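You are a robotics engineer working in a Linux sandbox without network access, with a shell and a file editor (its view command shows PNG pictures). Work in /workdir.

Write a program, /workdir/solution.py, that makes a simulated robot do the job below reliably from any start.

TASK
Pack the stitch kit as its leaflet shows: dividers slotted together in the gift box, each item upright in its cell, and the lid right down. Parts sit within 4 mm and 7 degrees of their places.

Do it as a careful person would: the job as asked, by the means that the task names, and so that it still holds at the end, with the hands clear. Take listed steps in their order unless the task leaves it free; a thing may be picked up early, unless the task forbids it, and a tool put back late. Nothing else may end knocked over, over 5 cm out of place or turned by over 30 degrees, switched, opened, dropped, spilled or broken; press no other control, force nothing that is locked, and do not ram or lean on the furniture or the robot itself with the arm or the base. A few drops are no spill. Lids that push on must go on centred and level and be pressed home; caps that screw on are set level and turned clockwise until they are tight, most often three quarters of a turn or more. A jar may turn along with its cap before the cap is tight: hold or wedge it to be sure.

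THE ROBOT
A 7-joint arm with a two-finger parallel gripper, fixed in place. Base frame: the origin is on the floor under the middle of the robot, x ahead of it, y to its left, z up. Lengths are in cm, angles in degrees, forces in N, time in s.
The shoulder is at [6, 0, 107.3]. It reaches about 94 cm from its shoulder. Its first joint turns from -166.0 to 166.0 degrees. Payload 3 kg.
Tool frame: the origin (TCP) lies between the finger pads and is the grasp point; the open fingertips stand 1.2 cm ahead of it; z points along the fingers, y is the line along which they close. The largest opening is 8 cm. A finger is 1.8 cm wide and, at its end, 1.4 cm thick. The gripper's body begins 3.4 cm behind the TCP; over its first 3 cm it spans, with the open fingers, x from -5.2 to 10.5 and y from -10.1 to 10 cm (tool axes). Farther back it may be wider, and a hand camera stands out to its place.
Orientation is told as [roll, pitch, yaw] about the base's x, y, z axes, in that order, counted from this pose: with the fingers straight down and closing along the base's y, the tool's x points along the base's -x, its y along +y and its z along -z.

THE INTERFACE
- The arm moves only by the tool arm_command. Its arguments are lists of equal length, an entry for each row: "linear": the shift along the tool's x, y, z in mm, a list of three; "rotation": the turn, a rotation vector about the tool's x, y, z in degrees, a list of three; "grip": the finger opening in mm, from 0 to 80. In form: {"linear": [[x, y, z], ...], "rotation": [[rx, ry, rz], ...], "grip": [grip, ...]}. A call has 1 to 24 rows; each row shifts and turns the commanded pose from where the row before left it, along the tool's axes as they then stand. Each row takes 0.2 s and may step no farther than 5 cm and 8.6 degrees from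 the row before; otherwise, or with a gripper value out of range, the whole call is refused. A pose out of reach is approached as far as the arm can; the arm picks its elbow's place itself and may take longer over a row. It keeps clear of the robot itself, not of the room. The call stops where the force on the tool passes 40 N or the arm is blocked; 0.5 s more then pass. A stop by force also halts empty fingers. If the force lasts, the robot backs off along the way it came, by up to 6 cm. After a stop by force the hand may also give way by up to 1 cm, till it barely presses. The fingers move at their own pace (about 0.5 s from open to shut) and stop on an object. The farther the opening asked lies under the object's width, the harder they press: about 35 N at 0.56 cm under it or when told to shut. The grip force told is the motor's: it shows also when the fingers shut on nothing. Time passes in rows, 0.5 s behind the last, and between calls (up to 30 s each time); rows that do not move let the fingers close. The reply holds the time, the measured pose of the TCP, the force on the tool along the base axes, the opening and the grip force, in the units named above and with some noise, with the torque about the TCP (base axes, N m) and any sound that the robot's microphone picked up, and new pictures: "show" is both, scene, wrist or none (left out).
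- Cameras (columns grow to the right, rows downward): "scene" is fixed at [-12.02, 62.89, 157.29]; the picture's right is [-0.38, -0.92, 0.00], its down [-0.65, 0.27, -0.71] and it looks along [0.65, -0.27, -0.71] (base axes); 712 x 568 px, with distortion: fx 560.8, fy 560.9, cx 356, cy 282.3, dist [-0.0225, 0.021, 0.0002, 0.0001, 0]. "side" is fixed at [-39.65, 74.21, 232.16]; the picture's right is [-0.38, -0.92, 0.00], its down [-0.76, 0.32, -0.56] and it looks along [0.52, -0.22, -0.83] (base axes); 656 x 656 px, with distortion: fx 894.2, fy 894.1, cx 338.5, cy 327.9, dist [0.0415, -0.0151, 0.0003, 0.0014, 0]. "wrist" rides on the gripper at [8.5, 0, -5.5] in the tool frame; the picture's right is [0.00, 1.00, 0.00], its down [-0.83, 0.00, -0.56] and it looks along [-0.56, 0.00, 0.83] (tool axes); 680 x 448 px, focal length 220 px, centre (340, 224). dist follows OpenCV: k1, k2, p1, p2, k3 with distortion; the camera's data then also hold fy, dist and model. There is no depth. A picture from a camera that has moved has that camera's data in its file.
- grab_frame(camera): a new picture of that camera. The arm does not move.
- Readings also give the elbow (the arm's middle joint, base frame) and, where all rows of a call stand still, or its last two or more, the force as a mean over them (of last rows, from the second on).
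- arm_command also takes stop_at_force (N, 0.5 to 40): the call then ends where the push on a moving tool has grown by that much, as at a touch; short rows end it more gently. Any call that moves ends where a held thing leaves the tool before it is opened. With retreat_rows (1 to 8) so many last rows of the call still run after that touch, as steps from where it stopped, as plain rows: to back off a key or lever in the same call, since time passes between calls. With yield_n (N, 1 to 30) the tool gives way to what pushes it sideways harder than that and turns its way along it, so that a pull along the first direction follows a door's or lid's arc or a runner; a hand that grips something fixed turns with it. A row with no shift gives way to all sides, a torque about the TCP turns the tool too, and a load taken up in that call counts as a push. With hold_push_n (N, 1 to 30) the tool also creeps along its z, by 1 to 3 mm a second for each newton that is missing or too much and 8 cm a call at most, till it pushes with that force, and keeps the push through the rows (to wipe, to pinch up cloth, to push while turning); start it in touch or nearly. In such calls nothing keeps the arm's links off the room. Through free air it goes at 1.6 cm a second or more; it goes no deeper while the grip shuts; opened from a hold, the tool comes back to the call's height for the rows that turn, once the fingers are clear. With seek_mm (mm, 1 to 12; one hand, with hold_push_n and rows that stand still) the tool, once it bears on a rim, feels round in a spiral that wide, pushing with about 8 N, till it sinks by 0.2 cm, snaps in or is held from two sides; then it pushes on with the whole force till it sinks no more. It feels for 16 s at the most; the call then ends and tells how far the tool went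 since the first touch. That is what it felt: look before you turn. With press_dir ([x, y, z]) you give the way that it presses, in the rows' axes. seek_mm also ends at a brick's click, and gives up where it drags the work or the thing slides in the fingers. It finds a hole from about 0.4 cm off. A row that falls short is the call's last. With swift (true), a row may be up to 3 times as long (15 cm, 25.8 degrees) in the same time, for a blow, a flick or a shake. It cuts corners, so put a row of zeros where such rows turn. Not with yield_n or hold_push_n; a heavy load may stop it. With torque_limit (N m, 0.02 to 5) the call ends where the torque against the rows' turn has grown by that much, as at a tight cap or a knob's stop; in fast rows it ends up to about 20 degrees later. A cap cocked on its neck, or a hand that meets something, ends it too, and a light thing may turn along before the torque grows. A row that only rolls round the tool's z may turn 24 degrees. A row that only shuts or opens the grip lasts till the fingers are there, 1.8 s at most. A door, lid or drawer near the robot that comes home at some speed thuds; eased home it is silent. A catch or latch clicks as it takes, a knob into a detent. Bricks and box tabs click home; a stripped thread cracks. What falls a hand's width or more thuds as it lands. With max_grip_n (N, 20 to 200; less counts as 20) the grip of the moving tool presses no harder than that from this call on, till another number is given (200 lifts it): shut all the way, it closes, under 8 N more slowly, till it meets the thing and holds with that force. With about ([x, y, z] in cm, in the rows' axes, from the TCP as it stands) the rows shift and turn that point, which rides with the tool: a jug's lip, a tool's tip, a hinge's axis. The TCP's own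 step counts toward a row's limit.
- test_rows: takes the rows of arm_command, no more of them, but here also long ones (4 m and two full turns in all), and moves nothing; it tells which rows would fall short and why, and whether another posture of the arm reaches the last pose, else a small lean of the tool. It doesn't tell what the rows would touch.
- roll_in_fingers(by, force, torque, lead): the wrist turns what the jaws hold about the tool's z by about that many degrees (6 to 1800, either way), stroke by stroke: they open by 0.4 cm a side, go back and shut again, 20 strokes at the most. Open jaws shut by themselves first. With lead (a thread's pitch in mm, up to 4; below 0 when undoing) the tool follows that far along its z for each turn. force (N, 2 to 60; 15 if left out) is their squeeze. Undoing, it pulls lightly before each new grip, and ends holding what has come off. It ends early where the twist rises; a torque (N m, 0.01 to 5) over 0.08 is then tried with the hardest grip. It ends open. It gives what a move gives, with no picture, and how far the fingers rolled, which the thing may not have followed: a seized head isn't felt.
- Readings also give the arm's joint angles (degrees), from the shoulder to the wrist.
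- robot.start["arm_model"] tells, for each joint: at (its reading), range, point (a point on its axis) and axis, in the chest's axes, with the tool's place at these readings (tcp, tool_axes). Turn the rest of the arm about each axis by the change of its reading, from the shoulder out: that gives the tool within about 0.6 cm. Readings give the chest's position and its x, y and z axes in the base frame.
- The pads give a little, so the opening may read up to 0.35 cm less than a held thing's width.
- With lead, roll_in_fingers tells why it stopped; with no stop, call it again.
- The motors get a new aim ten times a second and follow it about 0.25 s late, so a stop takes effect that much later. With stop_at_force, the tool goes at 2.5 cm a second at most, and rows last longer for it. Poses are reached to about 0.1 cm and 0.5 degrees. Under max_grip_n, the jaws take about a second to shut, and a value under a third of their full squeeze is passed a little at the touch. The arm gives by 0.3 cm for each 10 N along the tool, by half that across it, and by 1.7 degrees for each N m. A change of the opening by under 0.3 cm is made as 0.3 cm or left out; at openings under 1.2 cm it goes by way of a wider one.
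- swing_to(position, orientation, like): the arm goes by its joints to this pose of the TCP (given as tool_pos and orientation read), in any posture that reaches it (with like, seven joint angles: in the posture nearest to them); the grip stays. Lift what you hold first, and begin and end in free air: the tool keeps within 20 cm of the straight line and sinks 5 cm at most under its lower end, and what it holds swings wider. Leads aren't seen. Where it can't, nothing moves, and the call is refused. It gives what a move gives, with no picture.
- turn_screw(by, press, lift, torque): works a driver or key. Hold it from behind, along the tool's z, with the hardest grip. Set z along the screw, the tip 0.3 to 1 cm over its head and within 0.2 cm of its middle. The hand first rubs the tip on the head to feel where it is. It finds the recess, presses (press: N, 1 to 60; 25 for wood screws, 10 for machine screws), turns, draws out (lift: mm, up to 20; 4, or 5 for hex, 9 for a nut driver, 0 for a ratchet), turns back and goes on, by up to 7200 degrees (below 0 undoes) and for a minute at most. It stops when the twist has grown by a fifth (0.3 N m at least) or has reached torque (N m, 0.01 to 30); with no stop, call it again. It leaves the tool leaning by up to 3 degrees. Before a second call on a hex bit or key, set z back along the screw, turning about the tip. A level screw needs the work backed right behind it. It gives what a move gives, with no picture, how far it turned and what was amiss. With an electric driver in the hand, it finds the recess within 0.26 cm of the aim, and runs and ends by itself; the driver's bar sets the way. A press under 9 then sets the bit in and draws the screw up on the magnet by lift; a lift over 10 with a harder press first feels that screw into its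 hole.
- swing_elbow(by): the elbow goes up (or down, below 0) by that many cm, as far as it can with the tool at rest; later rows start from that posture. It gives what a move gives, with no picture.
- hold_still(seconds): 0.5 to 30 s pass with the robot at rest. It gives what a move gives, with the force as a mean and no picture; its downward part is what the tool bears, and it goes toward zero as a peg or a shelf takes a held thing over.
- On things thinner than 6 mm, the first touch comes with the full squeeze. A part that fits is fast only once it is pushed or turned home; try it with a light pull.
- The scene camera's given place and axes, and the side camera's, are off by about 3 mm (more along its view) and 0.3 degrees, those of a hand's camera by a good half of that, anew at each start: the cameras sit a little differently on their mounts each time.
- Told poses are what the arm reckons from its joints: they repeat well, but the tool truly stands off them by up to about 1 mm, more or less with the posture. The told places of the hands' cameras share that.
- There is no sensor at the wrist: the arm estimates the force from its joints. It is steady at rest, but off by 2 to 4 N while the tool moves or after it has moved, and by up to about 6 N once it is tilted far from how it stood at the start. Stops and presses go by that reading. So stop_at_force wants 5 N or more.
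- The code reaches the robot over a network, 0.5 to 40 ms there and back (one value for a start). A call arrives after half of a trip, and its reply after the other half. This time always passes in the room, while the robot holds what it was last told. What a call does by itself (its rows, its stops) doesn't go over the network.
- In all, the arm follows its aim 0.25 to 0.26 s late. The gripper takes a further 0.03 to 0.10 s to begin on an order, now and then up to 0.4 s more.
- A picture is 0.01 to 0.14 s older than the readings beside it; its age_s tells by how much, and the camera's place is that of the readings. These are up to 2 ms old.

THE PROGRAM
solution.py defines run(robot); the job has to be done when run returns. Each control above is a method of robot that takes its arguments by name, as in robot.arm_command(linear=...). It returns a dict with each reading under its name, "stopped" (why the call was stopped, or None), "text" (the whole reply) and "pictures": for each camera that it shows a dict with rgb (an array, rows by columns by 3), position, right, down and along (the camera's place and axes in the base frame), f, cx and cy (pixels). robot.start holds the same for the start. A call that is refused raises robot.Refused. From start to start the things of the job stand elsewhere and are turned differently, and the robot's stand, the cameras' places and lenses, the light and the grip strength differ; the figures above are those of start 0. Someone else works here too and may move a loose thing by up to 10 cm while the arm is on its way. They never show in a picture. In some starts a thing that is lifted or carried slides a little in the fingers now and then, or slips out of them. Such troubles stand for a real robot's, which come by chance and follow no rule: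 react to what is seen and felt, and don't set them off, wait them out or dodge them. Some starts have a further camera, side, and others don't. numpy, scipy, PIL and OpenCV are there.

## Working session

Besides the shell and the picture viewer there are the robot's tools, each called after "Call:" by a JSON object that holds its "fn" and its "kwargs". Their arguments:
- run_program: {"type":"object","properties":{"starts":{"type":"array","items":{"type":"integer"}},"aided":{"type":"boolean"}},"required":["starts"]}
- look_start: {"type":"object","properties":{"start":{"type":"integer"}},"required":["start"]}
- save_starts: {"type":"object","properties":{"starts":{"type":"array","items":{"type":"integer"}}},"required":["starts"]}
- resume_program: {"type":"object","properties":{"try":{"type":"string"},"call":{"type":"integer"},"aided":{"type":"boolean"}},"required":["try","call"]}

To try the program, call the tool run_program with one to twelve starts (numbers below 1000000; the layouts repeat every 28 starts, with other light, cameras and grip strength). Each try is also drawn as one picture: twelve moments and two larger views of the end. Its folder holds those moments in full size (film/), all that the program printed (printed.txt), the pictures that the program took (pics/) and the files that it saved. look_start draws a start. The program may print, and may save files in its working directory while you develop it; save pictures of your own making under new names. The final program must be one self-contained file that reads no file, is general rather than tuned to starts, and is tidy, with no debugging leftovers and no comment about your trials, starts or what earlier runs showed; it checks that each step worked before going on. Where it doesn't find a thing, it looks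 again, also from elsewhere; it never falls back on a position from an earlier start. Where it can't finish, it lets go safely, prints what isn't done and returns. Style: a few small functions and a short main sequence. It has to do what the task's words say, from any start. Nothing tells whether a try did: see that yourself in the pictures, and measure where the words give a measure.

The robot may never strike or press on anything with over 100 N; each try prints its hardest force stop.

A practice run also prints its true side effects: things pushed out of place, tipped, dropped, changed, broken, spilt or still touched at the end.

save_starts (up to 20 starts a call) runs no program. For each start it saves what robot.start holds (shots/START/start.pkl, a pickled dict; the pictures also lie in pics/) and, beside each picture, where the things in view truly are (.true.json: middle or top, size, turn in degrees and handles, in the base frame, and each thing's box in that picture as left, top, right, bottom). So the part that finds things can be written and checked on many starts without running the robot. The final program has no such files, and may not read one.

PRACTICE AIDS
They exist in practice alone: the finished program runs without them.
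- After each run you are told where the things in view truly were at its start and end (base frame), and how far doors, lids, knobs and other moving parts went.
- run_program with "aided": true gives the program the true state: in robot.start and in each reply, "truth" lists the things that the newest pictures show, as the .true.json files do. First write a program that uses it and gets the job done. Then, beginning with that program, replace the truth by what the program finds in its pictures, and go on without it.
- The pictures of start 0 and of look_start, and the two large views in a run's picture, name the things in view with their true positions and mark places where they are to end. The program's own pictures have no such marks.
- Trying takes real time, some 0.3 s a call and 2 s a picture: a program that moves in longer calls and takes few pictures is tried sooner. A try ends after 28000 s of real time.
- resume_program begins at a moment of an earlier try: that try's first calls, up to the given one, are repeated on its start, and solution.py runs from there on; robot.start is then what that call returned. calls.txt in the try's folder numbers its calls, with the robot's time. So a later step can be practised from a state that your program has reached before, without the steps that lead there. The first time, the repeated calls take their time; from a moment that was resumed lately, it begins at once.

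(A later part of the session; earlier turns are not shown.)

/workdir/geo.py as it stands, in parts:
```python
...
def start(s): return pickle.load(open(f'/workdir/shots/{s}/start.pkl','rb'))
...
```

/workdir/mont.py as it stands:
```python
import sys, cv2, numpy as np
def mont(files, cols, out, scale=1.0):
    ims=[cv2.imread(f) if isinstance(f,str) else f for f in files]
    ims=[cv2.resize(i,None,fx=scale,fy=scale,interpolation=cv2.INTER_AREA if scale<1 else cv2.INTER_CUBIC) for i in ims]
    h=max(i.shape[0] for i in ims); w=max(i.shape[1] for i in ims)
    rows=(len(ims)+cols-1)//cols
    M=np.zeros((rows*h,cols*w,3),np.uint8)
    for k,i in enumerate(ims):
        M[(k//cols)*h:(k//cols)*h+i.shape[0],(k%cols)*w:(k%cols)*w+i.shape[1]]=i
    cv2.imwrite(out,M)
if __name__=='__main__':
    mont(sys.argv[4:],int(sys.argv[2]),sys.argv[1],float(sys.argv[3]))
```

View /workdir/v/a.png

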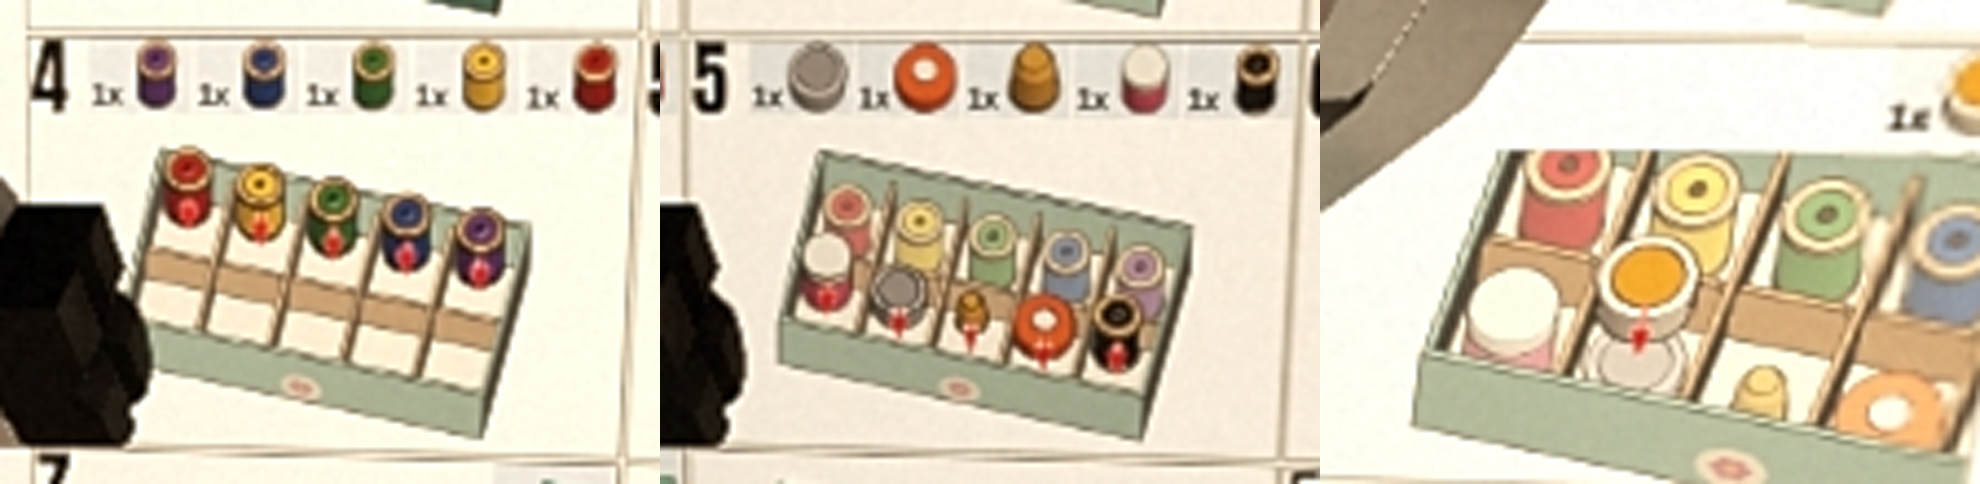

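View /workdir/v/b.png

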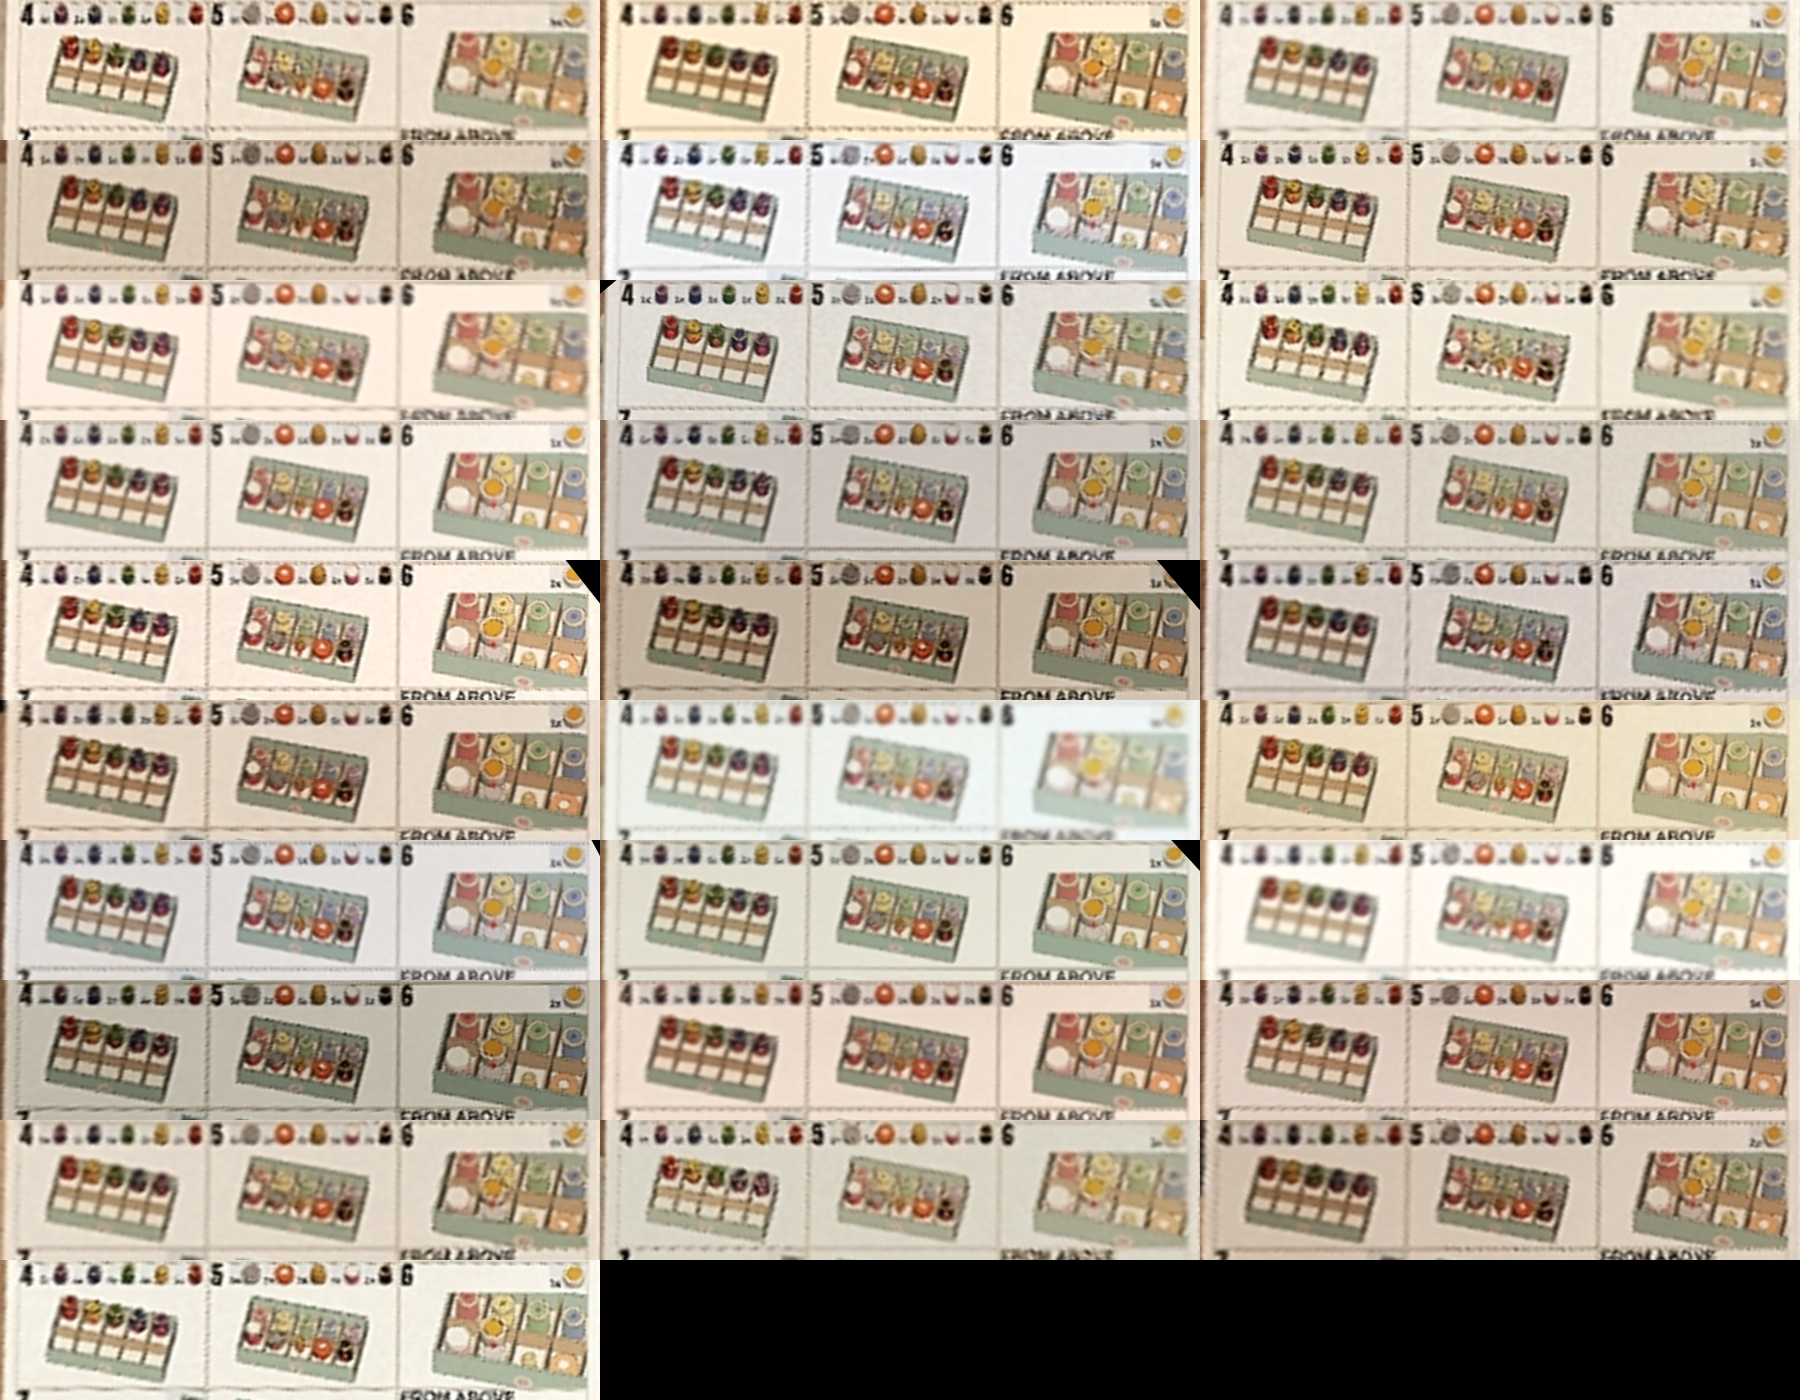

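```bash
cd /workdir; python3 -c "
import json,glob,numpy as np
rows=[]
for s in range(28):
    T={}
    for f in glob.glob(f'shots/{s}/pics/*.true.json'):
        for t in json.load(open(f))['things']: T[(t['name'],tuple(t['centre']))]=t
    T=list(T.values()); b=np.array([t for t in T if 'box' in t['name']][0]['centre'])
    A=np.array([[.7071,-.7071],[.7071,.7071]])
    for t in T:
        c=np.array(t['centre']); uv=A@(c-b)[:2]; r=np.hypot(c[0]-6,c[1])
        if r>79 or t['tilt'] or r<42: print(s,t['name'],uv.round(1),'r',round(r,1),'tilt',t['tilt'],'az',round(np.degrees(np.arctan2(c[1],c[0]-6))),'yaw',t['yaw'])
        rows.append((s,t['name'],*uv))
    l=b[:2]+A.T@[24,8]; print(s,'   lid r',round(np.hypot(l[0]-6,l[1]),1), 'shoulder uv',(A@(np.array([6,0])-b[:2])).round(1))
" | awk '/lid r/{printf "%s; ", $0; next}{print ""; printf "%s", $0}' | tr -s ' '
cat > arm0.py <<'EOF'
import numpy as np, cv2
from scipy.spatial.transform import Rotation as Rot
R0=np.diag([-1.,1,-1])
def ori(o): return Rot.from_euler('xyz',o,degrees=True).as_matrix()@R0
def rot(ax,a): return Rot.from_euler(ax,a,degrees=True).as_matrix()
class Arm:
    def __init__(s,robot):
        s.r=robot; s.last=robot.start; s.sync(); s.g=80
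    def sync(s):
        s.p=np.array(s.last['tool_pos']); s.R=ori(s.last['orientation'])
    def rep(s,tag):
        l=s.last; e=Rot.from_matrix(ori(l['orientation'])@s.R.T).as_rotvec(degrees=True)
        print(tag,s.p.round(2),'err',(np.array(l['tool_pos'])-s.p).round(2),e.round(1),'F',l['ft_force'],'w',l['gripper_width'],l['finger_force'],l['stopped'],l['t'])
    def go(s,p,R=None,g=None,step=4.5,still=0,**k):
        p=np.array(p,float); R=s.R if R is None else R; g=s.g if g is None else g
        rv=Rot.from_matrix(s.R.T@R).as_rotvec(degrees=True)
        n=int(max(1,np.ceil(np.linalg.norm(p-s.p)/step),np.ceil(np.linalg.norm(rv)/8.3)))
        lin=[];Rk=s.R
        for i in range(n):
            lin.append((Rk.T@(p-s.p)/n*10).tolist()); Rk=Rk@Rot.from_rotvec(rv/n,degrees=True).as_matrix()
        ro=[(rv/n).tolist()]*n+[[0,0,0]]*still; lin+=[[0,0,0]]*still
        for i in range(0,len(lin),24):
            L=lin[i:i+24]
            s.last=s.r.arm_command(linear=L,rotation=ro[i:i+24],grip=[g]*len(L),**k)
            if s.last['stopped']: break
        s.p,s.R,s.g=p,R,g
        s.rep('go')
        if s.last['stopped'] or np.linalg.norm(s.last['tool_pos']-p)>.5: print(s.last['text']); s.sync()
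        return s.last
    def hold(s,t=.5):
        s.last=s.r.hold_still(seconds=t); s.rep('   hold')
    def pic(s,c='wrist'):
        return s.r.grab_frame(camera=c)
Z=np.array([0,0,1.]);U=np.array([.70711,-.70711,0]);V=np.array([.70711,.70711,0])
EOF
cat arm0.py > solution.py; cat >> solution.py <<'EOF'
def run(robot):
    a=Arm(robot)
    b=np.array([63.3,42.1,0]); W=lambda u,v,z:b+u*U+v*V+z*Z
    c=robot.start['pictures']['scene']
    P=c['position']+c['along']*45
    ax=c['along']; dn=c['down']; rt=c['right']
    a.go([35,40,125],ori([0,0,0]))
    # hand seen flat and edge on
    R1=np.array([np.cross(rt,dn)*-1,rt,dn]).T
    if np.linalg.det(R1)<0: R1[:,0]*=-1
    print(R1)
    for R in (R1,R1@rot('z',90)):
        print(robot.test_rows(linear=[(a.R.T@(P+dn*8-a.p)*10).tolist()],rotation=[Rot.from_matrix(a.R.T@R).as_rotvec(degrees=True).tolist()],grip=[80])['text'])
    h=np.array([ax[0],ax[1],0]);h/=np.linalg.norm(h); yaw=np.degrees(np.arctan2(h[1],h[0]))
    for y,tl in ((0,('y',30)),(90,('x',-30)),(90,('x',30))):
        a.go(P+dn*6,ori([0,0,yaw+y])@rot(*tl),g=30); a.hold(); a.pic('scene')
    Rv=ori([0,0,45])
    a.go(W(0,0,105),Rv,g=80)
    a.go(W(0,0,90),Rv); a.hold(); a.hold(); a.hold(2)
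    for d in ([.05,0,0],[.05,0,0],[0,.1,0],[0,0,-.1],[-.1,0,0],[0,0,-3],[0,0,3]):
        a.go(a.p+d); a.hold()
    a.go(a.p+[5,0,0],step=1); a.hold()
    a.go(a.p+[-5,0,0],still=2); a.hold()
    for g in (0,3,10,20,30,50):
        a.go(a.p,g=g); a.pic()
EOF
```

```text
0 yellow thread spool [-33.8 9.3] r 82.9 tilt 0 az 61 yaw 8.0
0 pink bead pot [-28.3 8.6] r 80.8 tilt 0 az 58 yaw 0.0
0 orange tape measure [-22.5 12.4] r 83.6 tilt 0 az 53 yaw -137.00 lid r 85.7 shoulder uv [-10.7 -70.3]; 
1 orange tape measure [ -9.1 -19.4] r 41.7 tilt 26 az 57 yaw 14.0
1 silver pin tin [-32. 14.2] r 80.8 tilt 0 az 68 yaw 103.01 lid r 72.6 shoulder uv [ -0.7 -60.2]; 2 lid r 81.1 shoulder uv [-10.8 -65.3]; 
3 brass thimble [-34.3 12.2] r 84.4 tilt 0 az 68 yaw 115.03 lid r 77.3 shoulder uv [ -0.8 -65.3]; 
4 red thread spool [-27.4 18.4] r 78.9 tilt 90 az 50 yaw -43.04 lid r 81.6 shoulder uv [-20.8 -60.2]; 
5 brass thimble [ -9.1 -21.3] r 44.1 tilt 96 az 49 yaw -47.05 lid r 79.1 shoulder uv [ -5.7 -65.3]; 
6 red thread spool [-36.8 5.7] r 84.0 tilt 0 az 70 yaw 126.0
6 green thread spool [-33.3 12.1] r 88.5 tilt 0 az 67 yaw 92.0
6 silver pin tin [-36.4 -19.2] r 62.3 tilt 29 az 80 yaw -136.06 lid r 82.0 shoulder uv [ -0.8 -70.2]; 
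7 purple thread spool [-34. 11.5] r 85.1 tilt 0 az 61 yaw -19.0
7 orange tape measure [-21.8 -19.4] r 52.1 tilt 26 az 57 yaw 27.07 lid r 85.7 shoulder uv [-10.7 -70.3]; 
8 purple thread spool [-43.1 -12.7] r 63.7 tilt 90 az 87 yaw 42.0
8 pink bead pot [-28.1 19.2] r 84.1 tilt 90 az 64 yaw -44.08 lid r 72.6 shoulder uv [ -0.7 -60.2]; 
9 purple thread spool [-24.9 10. ] r 79.1 tilt 0 az 63 yaw 161.0
9 pink bead pot [-37.6 8.1] r 82.1 tilt 0 az 72 yaw 113.0
9 silver pin tin [-38.5 -19.2] r 59.6 tilt 30 az 84 yaw -152.09 lid r 77.3 shoulder uv [ -0.8 -65.3]; 
10 silver pin tin [-31.3 16.1] r 83.9 tilt 31 az 59 yaw 142.010 lid r 81.1 shoulder uv [-10.8 -65.3]; 
11 red thread spool [-34.4 12.9] r 80.3 tilt 0 az 58 yaw 17.0
11 pink bead pot [10.3 10.9] r 80.5 tilt 0 az 26 yaw -26.011 lid r 83.4 shoulder uv [-15.8 -65.3]; 
12 green thread spool [-19.4 8.9] r 79.2 tilt 0 az 48 yaw 85.0
12 black thread spool [-31.9 9.5] r 81.4 tilt 0 az 56 yaw 164.012 lid r 87.7 shoulder uv [-15.8 -70.2]; 
13 red thread spool [-32.8 14. ] r 81.1 tilt 0 az 57 yaw 165.0
13 black thread spool [ 9.4 12.7] r 81.9 tilt 0 az 27 yaw 122.013 lid r 83.4 shoulder uv [-15.8 -65.3]; 
14 yellow thread spool [-43.3 -13.9] r 58.3 tilt 90 az 73 yaw -140.0
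14 silver pin tin [-27.9 15.4] r 81.6 tilt 0 az 54 yaw -51.014 lid r 83.4 shoulder uv [-15.8 -65.3]; 
15 orange tape measure [-24.3 -19.6] r 36.6 tilt 23 az 58 yaw 119.015 lid r 74.7 shoulder uv [-15.8 -55.2]; 16 lid r 72.7 shoulder uv [ -0.8 -60.3]; 17 lid r 81.6 shoulder uv [-20.8 -60.2]; 
18 red thread spool [-29.7 19. ] r 76.6 tilt 90 az 59 yaw -39.0
18 pink bead pot [ -6.6 -17.2] r 38.3 tilt 0 az 39 yaw 51.018 lid r 72.2 shoulder uv [-10.7 -55.3]; 
19 yellow thread spool [-17.7 -16.5] r 40.5 tilt 0 az 62 yaw 134.019 lid r 70.0 shoulder uv [ -5.8 -55.3]; 20 lid r 76.6 shoulder uv [-10.7 -60.2]; 
21 red thread spool [ -4. -18.4] r 41.9 tilt 0 az 42 yaw 40.0
21 silver pin tin [-41.1 2.3] r 71.8 tilt 23 az 74 yaw 35.021 lid r 74.5 shoulder uv [ -5.8 -60.2]; 22 lid r 79.1 shoulder uv [ -5.7 -65.3]; 
23 green thread spool [-25. 15.3] r 81.8 tilt 0 az 55 yaw 55.0
23 pink bead pot [10. 12.1] r 80.1 tilt 0 az 30 yaw -118.023 lid r 81.1 shoulder uv [-10.8 -65.3]; 
24 purple thread spool [-17.9 -16.8] r 38.5 tilt 0 az 48 yaw 167.0
24 brass thimble [-33. -17.9] r 41.1 tilt 0 az 70 yaw 144.024 lid r 74.7 shoulder uv [-15.8 -55.2]; 
25 yellow thread spool [-43.1 0.4] r 62.0 tilt 90 az 71 yaw 49.0
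25 green thread spool [-19.1 -13.7] r 41.6 tilt 0 az 50 yaw -27.0
25 black thread spool [-11.9 -16.8] r 38.6 tilt 0 az 39 yaw -74.0
25 silver pin tin [-25. -16.3] r 40.0 tilt 0 az 58 yaw -37.025 lid r 74.7 shoulder uv [-15.8 -55.2]; 
26 blue thread spool [-43. -5.4] r 65.8 tilt 90 az 69 yaw 39.0
26 pink bead pot [-43.3 4.6] r 75.1 tilt 90 az 67 yaw 47.026 lid r 83.4 shoulder uv [-15.8 -65.3]; 
27 red thread spool [-28.5 18.2] r 80.4 tilt 90 az 58 yaw 133.0
27 silver pin tin [ -4. -19.2] r 41.6 tilt 28 az 36 yaw 6.027 lid r 76.6 shoulder uv [-10.7 -60.2]; 
```

Call:
{"fn": "run_program", "kwargs": {"starts": [0]}}

```text
start 0: the program ran to its end; ended at 44 s after 47 calls; force stops 0; side effects: none; picture: runs/005_start0/film.png
truly, at the start (base frame, cm): teal gift box middle [63.3, 42.1, 77.2], turned -45.0 degrees; long divider middle [53.7, 32.5, 76.4], turned -45.0 degrees; short divider middle [69.3, 23.3, 76.4], turned 45.0 degrees; short divider middle [73.0, 19.6, 76.4], turned 45.0 degrees; short divider middle [76.7, 16.0, 76.4], turned 45.0 degrees; short divider middle [80.3, 12.3, 76.4], turned 45.0 degrees; red thread spool middle [63.7, 30.3, 76.8], turned 31.0 degrees; yellow thread spool middle [46.0, 72.6, 76.8], turned 8.0 degrees; green thread spool middle [26.0, 54.6, 76.8], turned 156.0 degrees; blue thread spool middle [58.1, 33.6, 76.8], turned -69.0 degrees; purple thread spool middle [29.0, 63.5, 76.8], turned -6.0 degrees; black thread spool middle [37.0, 69.2, 76.8], turned 80.0 degrees; pink bead pot middle [49.4, 68.2, 76.7], turned 0.0 degrees; brass thimble middle [33.8, 45.8, 76.0], turned 31.0 degrees; orange tape measure middle [56.2, 66.8, 75.7], turned -137.0 degrees; silver pin tin middle [52.9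, 61.5, 75.7], turned 139.0 degrees
truly, at the end (base frame, cm): teal gift box middle [63.3, 42.1, 77.2], turned -45.0 degrees; long divider middle [53.7, 32.5, 76.4], turned -45.0 degrees; short divider middle [69.3, 23.3, 76.4], turned 45.0 degrees; short divider middle [73.0, 19.6, 76.4], turned 45.0 degrees; short divider middle [76.7, 16.0, 76.4], turned 45.0 degrees; short divider middle [80.3, 12.3, 76.4], turned 45.0 degrees; red thread spool middle [63.7, 30.3, 76.8], turned 31.0 degrees; yellow thread spool middle [46.0, 72.6, 76.8], turned 8.0 degrees; green thread spool middle [26.0, 54.6, 76.8], turned 156.0 degrees; blue thread spool middle [58.1, 33.6, 76.8], turned -69.0 degrees; purple thread spool middle [29.0, 63.5, 76.8], turned -6.0 degrees; black thread spool middle [37.0, 69.2, 76.8], turned 80.0 degrees; pink bead pot middle [49.4, 68.2, 76.7], turned 0.0 degrees; brass thimble middle [33.8, 45.8, 76.0], turned 31.0 degrees; orange tape measure middle [56.2, 66.8, 75.7], turned -137.0 degrees; silver pin tin middle [52.9, 61.5, 75.7], turned 139.0 degrees

go [63.35 42.1  90.  ] err [ 0.05 -0.05  0.01] [-0.1 -0.1 -0. ] F [0.4, -2.0, -0.4] w 7.99 0.1 None 21.7
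   hold [63.35 42.1  90.  ] err [ 0.03 -0.04  0.  ] [-0.1 -0.1 -0. ] F [0.3, -1.8, -0.5] w 7.99 0.2 None 22.7
go [63.4 42.1 90. ] err [-0.01 -0.04  0.  ] [-0.1 -0.1 -0. ] F [0.4, -1.6, -0.2] w 7.99 0.0 None 23.4
   hold [63.4 42.1 90. ] err [-0.01 -0.05  0.  ] [-0.1 -0.1 -0. ] F [0.5, -1.5, -0.4] w 7.99 0.0 None 24.4
go [63.4 42.2 90. ] err [ 0.03 -0.05 -0.02] [-0.1 -0.   0. ] F [0.1, -0.8, -0.3] w 7.99 0.1 None 25.1
   hold [63.4 42.2 90. ] err [ 0.03 -0.05 -0.01] [-0.1 -0.1 -0. ] F [0.0, -0.9, -0.3] w 7.99 0.0 None 26.1
go [63.4 42.2 89.9] err [ 0.04 -0.05 -0.03] [-0.1 -0.1 -0. ] F [-0.4, -1.3, 0.6] w 7.99 0.1 None 26.8
   hold [63.4 42.2 89.9] err [ 0.04 -0.05 -0.02] [-0.1 -0.1 -0. ] F [-0.3, -1.4, 0.6] w 7.99 0.1 None 27.8
go [63.3 42.2 89.9] err [ 0.05 -0.01 -0.01] [-0.1 -0.1 -0. ] F [-0.6, -2.0, 0.8] w 7.99 0.1 None 28.5
   hold [63.3 42.2 89.9] err [ 0.06 -0.01 -0.01] [-0.1 -0.1 -0. ] F [-0.7, -2.0, 0.7] w 7.99 0.1 None 29.5
go [63.3 42.2 86.9] err [ 0.04 -0.03  0.06] [-0.1 -0.1 -0. ] F [1.3, -1.3, 0.3] w 7.99 0.1 None 30.2
   hold [63.3 42.2 86.9] err [ 0.01 -0.02  0.03] [-0.1 -0.1 -0. ] F [0.8, -1.6, -1.2] w 7.99 0.0 None 31.2
go [63.3 42.2 89.9] err [-0.02 -0.04 -0.03] [-0.1 -0.1 -0.1] F [-0.4, -2.0, -3.2] w 7.99 0.0 None 31.9
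   hold [63.3 42.2 89.9] err [ 0.   -0.03 -0.03] [-0.1 -0.1 -0. ] F [-0.6, -2.5, -2.4] w 7.99 0.1 None 32.9
go [68.3 42.2 89.9] err [-0.04 -0.02 -0.01] [-0.1 -0.   0. ] F [-0.6, -1.7, 1.8] w 7.99 0.1 None 34.4
   hold [68.3 42.2 89.9] err [-0.03 -0.05 -0.02] [-0.1 -0.1 -0. ] F [-0.9, -1.8, 1.6] w 7.99 0.0 None 35.5
go [63.3 42.2 89.9] err [ 0.   -0.02  0.  ] [-0.1 -0.1 -0. ] F [0.5, -2.0, -1.2] w 7.99 0.1 None 36.8
   hold [63.3 42.2 89.9] err [ 0.01 -0.03 -0.01] [-0.1 -0.1 -0. ] F [0.5, -2.1, -1.4] w 7.99 0.0 None 37.8
go [63.3 42.2 89.9] err [ 0.01 -0.03 -0.01] [-0.1 -0.1 -0.1] F [0.6, -2.0, -1.4] w 0.0 27.0 None 38.9
go [63.3 42.2 89.9] err [ 0.01 -0.03 -0.01] [-0.1 -0.1 -0.1] F [0.6, -2.0, -1.4] w 0.22 0.0 None 40.0
go [63.3 42.2 89.9] err [ 0.01 -0.03 -0.01] [-0.1 -0.1 -0. ] F [0.6, -2.1, -1.3] w 1.01 0.0 None 40.9
go [63.3 42.2 89.9] err [ 0.01 -0.03 -0.01] [-0.1 -0.1 -0. ] F [0.7, -2.1, -1.5] w 2.02 0.1 None 41.8
go [63.3 42.2 89.9] err [ 0.01 -0.03 -0.01] [-0.1 -0.1 -0.1] F [0.6, -2.0, -1.5] w 2.99 0.2 None 42.8
go [63.3 42.2 89.9] err [ 0.01 -0.03 -0.01] [-0.1 -0.1 -0.1] F [0.4, -2.2, -1.4] w 5.0 0.1 None 43.7
```

```bash
cd /workdir; head -24 runs/005_start0/printed.txt | cut -c1-200; python3 -c "
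import cv2,glob
from mont import mont
F=sorted(glob.glob('runs/005_start0/pics/*scene.png'))[1:]
I=[cv2.resize(cv2.imread(f)[30:380,150:550],None,fx=1.6,fy=1.6,interpolation=cv2.INTER_CUBIC) for f in F]
F=sorted(glob.glob('runs/005_start0/pics/*wrist.png'))[1:]
J=[cv2.resize(cv2.imread(F[i])[::-1,::-1][20:195,240:440],None,fx=3.2,fy=3.2,interpolation=cv2.INTER_CUBIC) for i in (0,2,4)]
mont(I+J,3,'v/a.png')
"
```

```text
go [ 35.  40. 125.] err [-0.02  0.01  0.04] [-0.2  0.  -0.1] F [0.6, -3.9, -0.4] w 7.99 0.0 None 2.6
[[ 0.6549033  -0.3832     -0.6513    ]
 [-0.2716888  -0.9237      0.2702    ]
 [-0.70514645  0.         -0.709     ]]
every row is in reach
every row is in reach
go [ 13.54  52.28 121.3 ] err [-0.03 -0.01 -0.01] [-0.  -0.1  0.1] F [-1.7, 1.1, -1.9] w 2.95 0.0 None 4.3
   hold [ 13.54  52.28 121.3 ] err [ 0.04 -0.02 -0.02] [ 0.2 -0.1  0.1] F [-2.5, 0.9, -1.5] w 2.95 0.0 None 5.3
go [ 13.54  52.28 121.3 ] err [ 0.04  0.02 -0.02] [ 0.1 -0.3  0. ] F [-2.4, -0.3, -2.9] w 2.95 0.1 None 8.1
   hold [ 13.54  52.28 121.3 ] err [ 0.04  0.02 -0.01] [ 0.1 -0.3  0. ] F [-2.5, -0.6, -3.1] w 2.95 0.0 None 9.1
go [ 13.54  52.28 121.3 ] err [0.03 0.05 0.06] [ 0.4  0.1 -0.2] F [0.7, -2.4, -1.4] w 2.95 0.0 None 11.2
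   hold [ 13.54  52.28 121.3 ] err [0.06 0.05 0.03] [ 0.3  0.2 -0.2] F [1.0, -2.4, -1.5] w 2.95 0.1 None 12.2
go [ 63.3  42.1 105. ] err [ 0.01  0.01 -0.07] [-0.1  0.2 -0. ] F [0.1, -0.8, -1.0] w 7.99 0.2 None 15.2
go [63.3 42.1 90. ] err [ 0.02 -0.06  0.04] [-0.1 -0.1 -0.1] F [-0.2, -0.4, 0.7] w 7.99 0.1 None 16.5
   hold [63.3 42.1 90. ] err [-0.01 -0.01 -0.01] [-0.1 -0.1 -0. ] F [0.2, -1.3, -0.1] w 7.99 0.1 None 17.5
   hold [63.3 42.1 90. ] err [-0.01 -0.01 -0.01] [-0.1 -0.1 -0. ] F [-0.1, -1.3, -0.2] w 7.99 0.0 None 18.5
   hold [63.3 42.1 90. ] err [-0.01 -0.01 -0.01] [-0.1 -0.1 -0. ] F [0.1, -1.4, -0.1] w 7.99 0.0 None 21.0
go [63.35 42.1  90.  ] err [ 0.05 -0.05  0.01] [-0.1 -0.1 -0. ] F [0.4, -2.0, -0.4] w 7.99 0.1 None 21.7
   hold [63.35 42.1  90.  ] err [ 0.03 -0.04  0.  ] [-0.1 -0.1 -0. ] F [0.3, -1.8, -0.5] w 7.99 0.2 None 22.7
go [63.4 42.1 90. ] err [-0.01 -0.04  0.  ] [-0.1 -0.1 -0. ] F [0.4, -1.6, -0.2] w 7.99 0.0 None 23.4
   hold [63.4 42.1 90. ] err [-0.01 -0.05  0.  ] [-0.1 -0.1 -0. ] F [0.5, -1.5, -0.4] w 7.99 0.0 None 24.4
go [63.4 42.2 90. ] err [ 0.03 -0.05 -0.02] [-0.1 -0.   0. ] F [0.1, -0.8, -0.3] w 7.99 0.1 None 25.1
   hold [63.4 42.2 90. ] err [ 0.03 -0.05 -0.01] [-0.1 -0.1 -0. ] F [0.0, -0.9, -0.3] w 7.99 0.0 None 26.1
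go [63.4 42.2 89.9] err [ 0.04 -0.05 -0.03] [-0.1 -0.1 -0. ] F [-0.4, -1.3, 0.6] w 7.99 0.1 None 26.8
```

View /workdir/v/a.png

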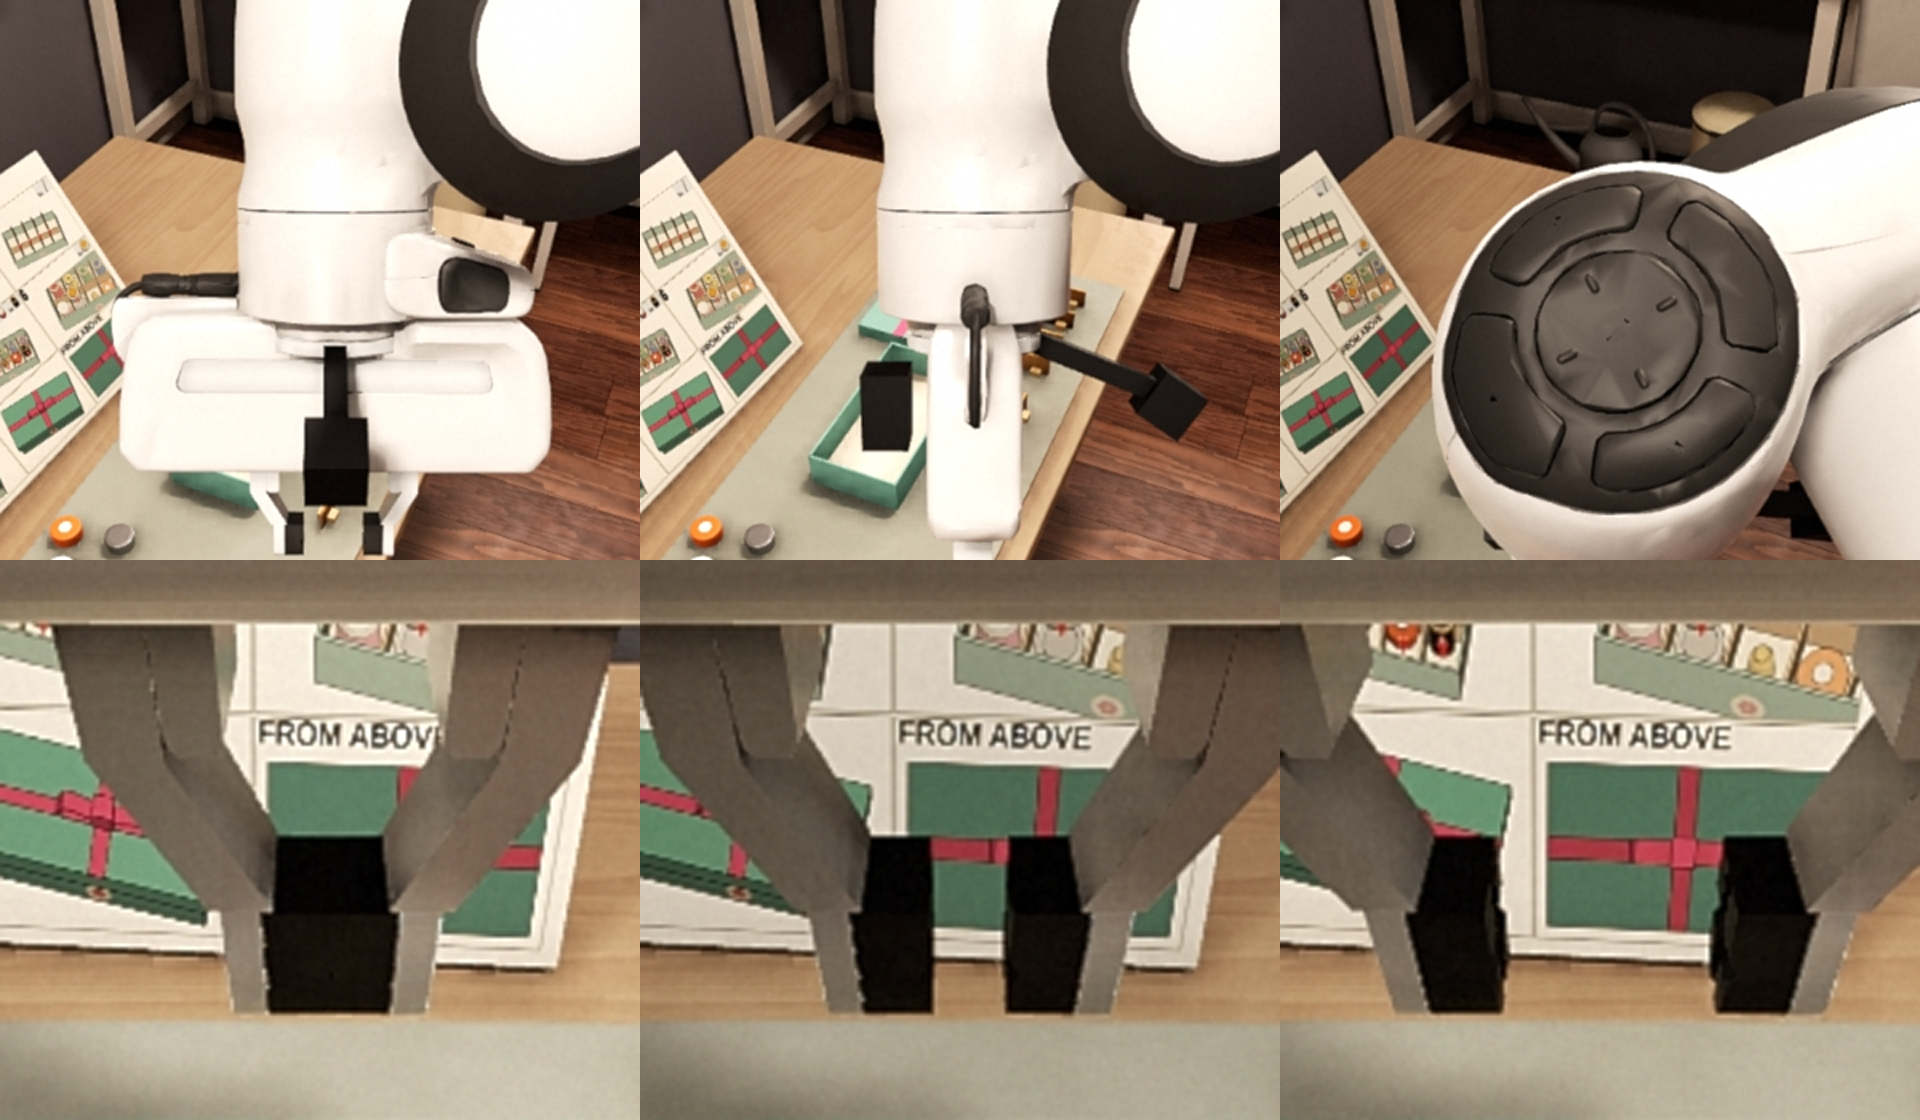

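```bash
cd /workdir; python3 -c "
from geo import *
from arm0 import *
from mont import mont
I=[]
for s in range(28):
    d=start(s); c=d['pictures']['wrist']; R=np.array(d['arm_model']['tool_axes']).T; R2=ori(d['orientation'])
    C=np.array([c['right'],c['down'],c['along']]).T
    t=np.radians(34.2); N=np.array([[0,1,0],[-np.cos(t),0,-np.sin(t)],[-np.sin(t),0,np.cos(t)]]).T
    if s<8: print(s,(R2.T@(c['position']-d['tool_pos'])).round(2),Rot.from_matrix(N.T@R.T@C).as_rotvec(degrees=True).round(2),Rot.from_matrix(N.T@R2.T@C).as_rotvec(degrees=True).round(2),c['f'],c['cx'],c['cy'])
    I.append(c['rgb'][::-1,::-1,::-1])
mont(I,6,'v/a.png',0.49)
print(sorted(set(start(s)['pictures']['wrist']['f'] for s in range(28))))
"
```

```text
0 [ 8.47  0.1  -5.53] [-0.04 -0.06  0.04] [-0.02 -0.06  0.08] 219.9 340.0 224.0
1 [ 8.58  0.01 -5.5 ] [ 0.01 -0.05 -0.08] [-0.03 -0.04 -0.1 ] 219.9 340.0 224.0
2 [ 8.44  0.06 -5.52] [-0.02 -0.03 -0.07] [-0.04 -0.02 -0.07] 219.9 340.0 224.0
3 [ 8.58  0.09 -5.53] [ 0.02 -0.05 -0.1 ] [-0.03 -0.07 -0.1 ] 219.9 340.0 224.0
4 [ 8.65  0.02 -5.52] [-0.11 -0.03 -0.06] [-0.16  0.04 -0.09] 219.9 340.0 224.0
5 [ 8.52 -0.05 -5.52] [-0.01 -0.05  0.03] [ 0.02 -0.1   0.02] 219.9 340.0 224.0
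6 [ 8.44  0.09 -5.52] [ 0.    0.07 -0.04] [-0.01  0.07 -0.02] 219.9 340.0 224.0
7 [ 8.51  0.08 -5.5 ] [ 0.    0.06 -0.04] [-0.03  0.06 -0.05] 219.9 340.0 224.0
[219.9]
```

View /workdir/v/a.png

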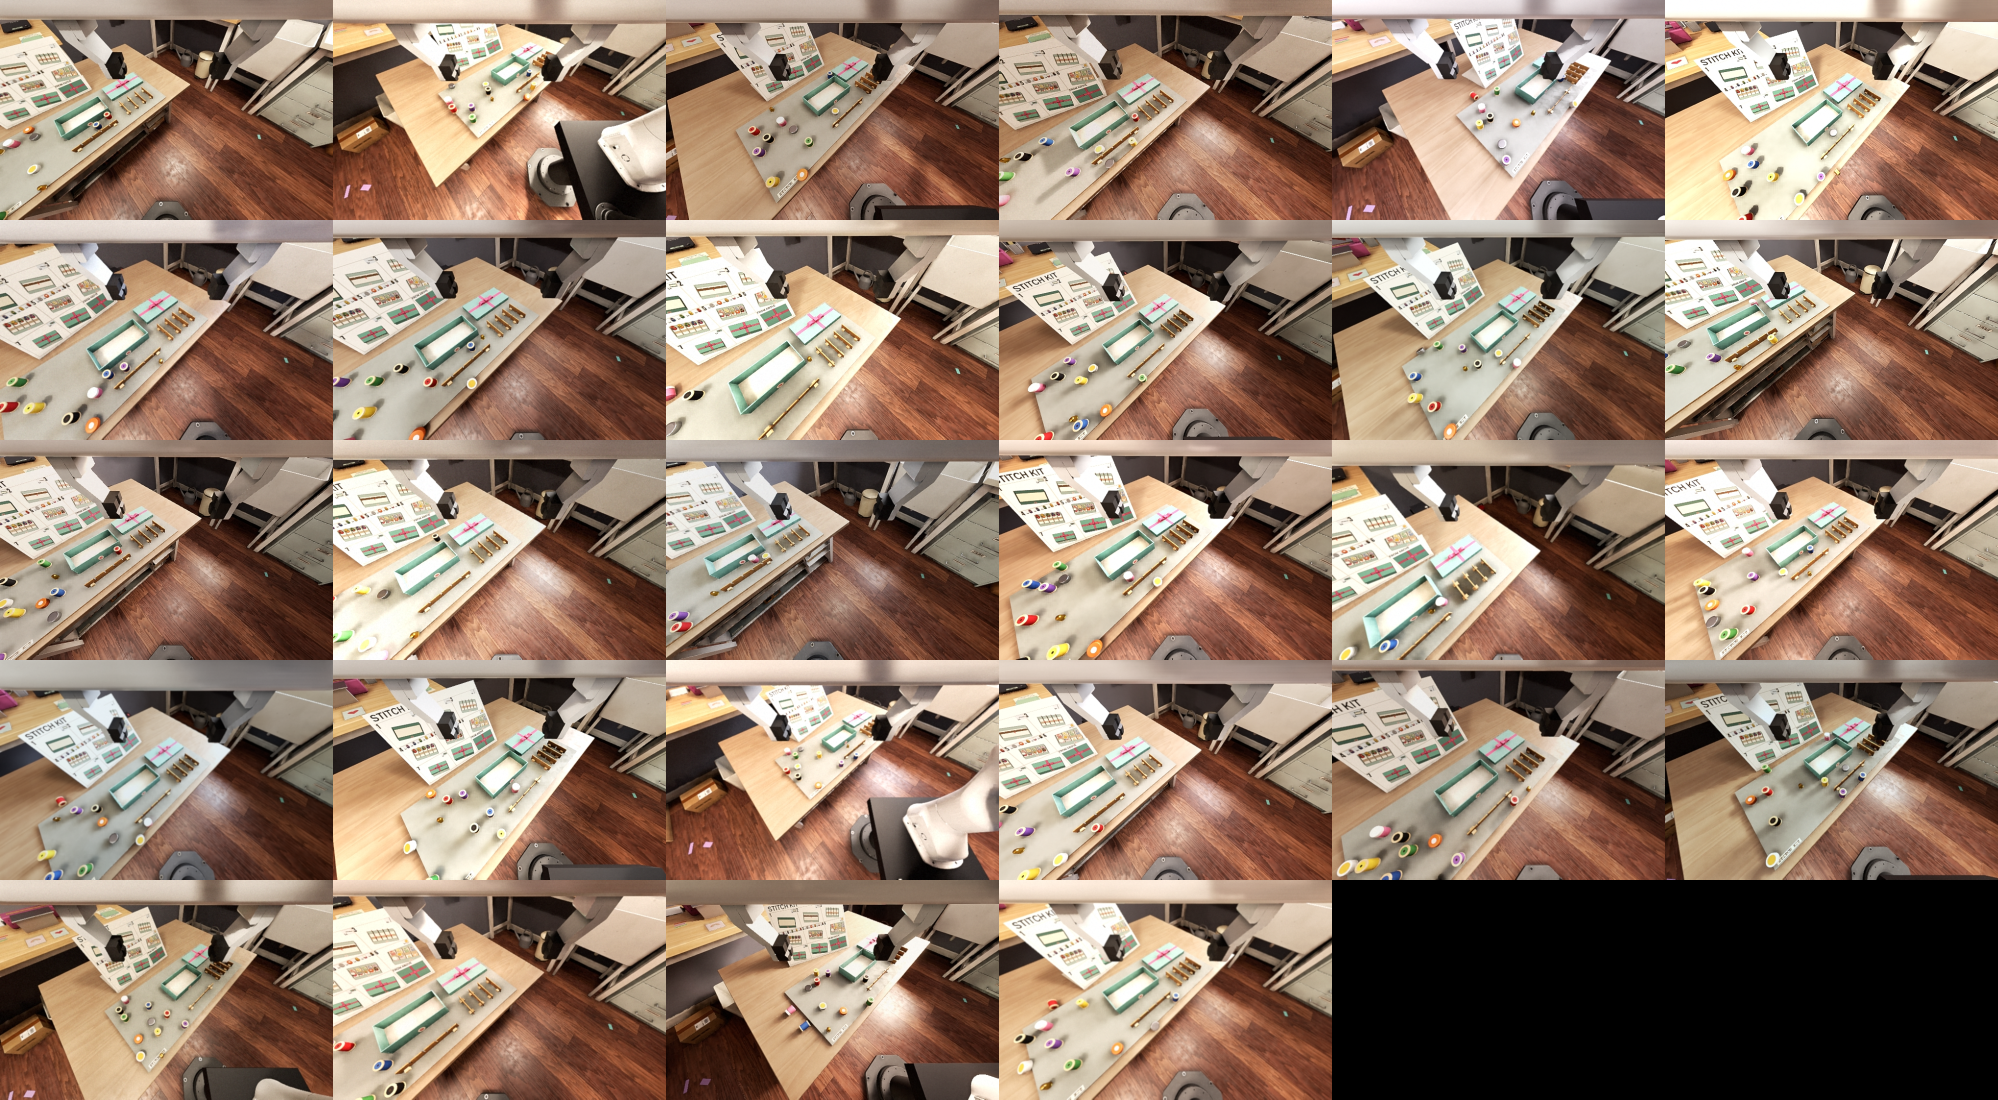

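```bash
cd /workdir; cat > devlog.py <<'EOF'
import pickle as _pk
class _Log:
    def __init__(s,robot):
        s._r=robot; s.start=robot.start; s.Refused=robot.Refused; s.log=[]; s._add('start',{},robot.start)
    def _add(s,n,k,r):
        d={a:b for a,b in r.items() if a!='pictures'}
        d['pictures']={c:{a:b for a,b in p.items() if a!='rgb'} for c,p in (r.get('pictures') or {}).items()}
        s.log.append((n,k,d))
    def __getattr__(s,n):
        def f(**k):
            r=getattr(s._r,n)(**k); s._add(n,k,r); return r
        return f
_run=run
def run(robot):
    L=_Log(robot)
    try: _run(L)
    finally: _pk.dump(L.log,open('log.pkl','wb'))
EOF
cat arm0.py > solution.py; cat >> solution.py <<'EOF'
def run(robot):
    a=Arm(robot); T=robot.start['truth']
    b=np.array(T[0]['centre'])*[1,1,0]; W=lambda u,v,z:b+u*U+v*V+z*Z
    Rv=ori([0,0,45]); Ru=ori([0,0,-45]); Rw=ori([0,0,135])
    def cam(p,R):
        a.go(p-R@[8.5,0,-5.5],R,show='wrist')
    for u in (-28,-5,22): cam(W(u,-7,103),Rv@rot('y',20))
    cam(W(23,-4,90),Rv@rot('y',10))
    cam(W(23,-16,88),Rv@rot('y',10))
    cam(W(0,-18,87),Rv)
    cam(W(0,-8,92),Rv)
    cam(W(-11,0,92),Ru)
    cam(W(-10,-13.5,88),Ru)
    cam(W(0,-14,90),Rv@rot('y',-15)); 
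    cam(W(11,0,92),Rw)
    for t in T:
        c=np.array(t['centre'])
        if t['tilt'] or (t['size'][0]<4 and hash(t['name'][:3]+str(t['yaw']))%4==0):
            h=c-[6,0,0];h[2]=0; r=np.linalg.norm(h); h/=r
            R=ori([0,0,np.degrees(np.arctan2(h[1],h[0]))])
            a.go(c*[1,1,0]-h*max(2,r-77)+Z*88,R); a.go(a.p-Z*4,show='wrist'); a.go(a.p+Z*4)
EOF
cat devlog.py >> solution.py
```

```text
(no output)
```

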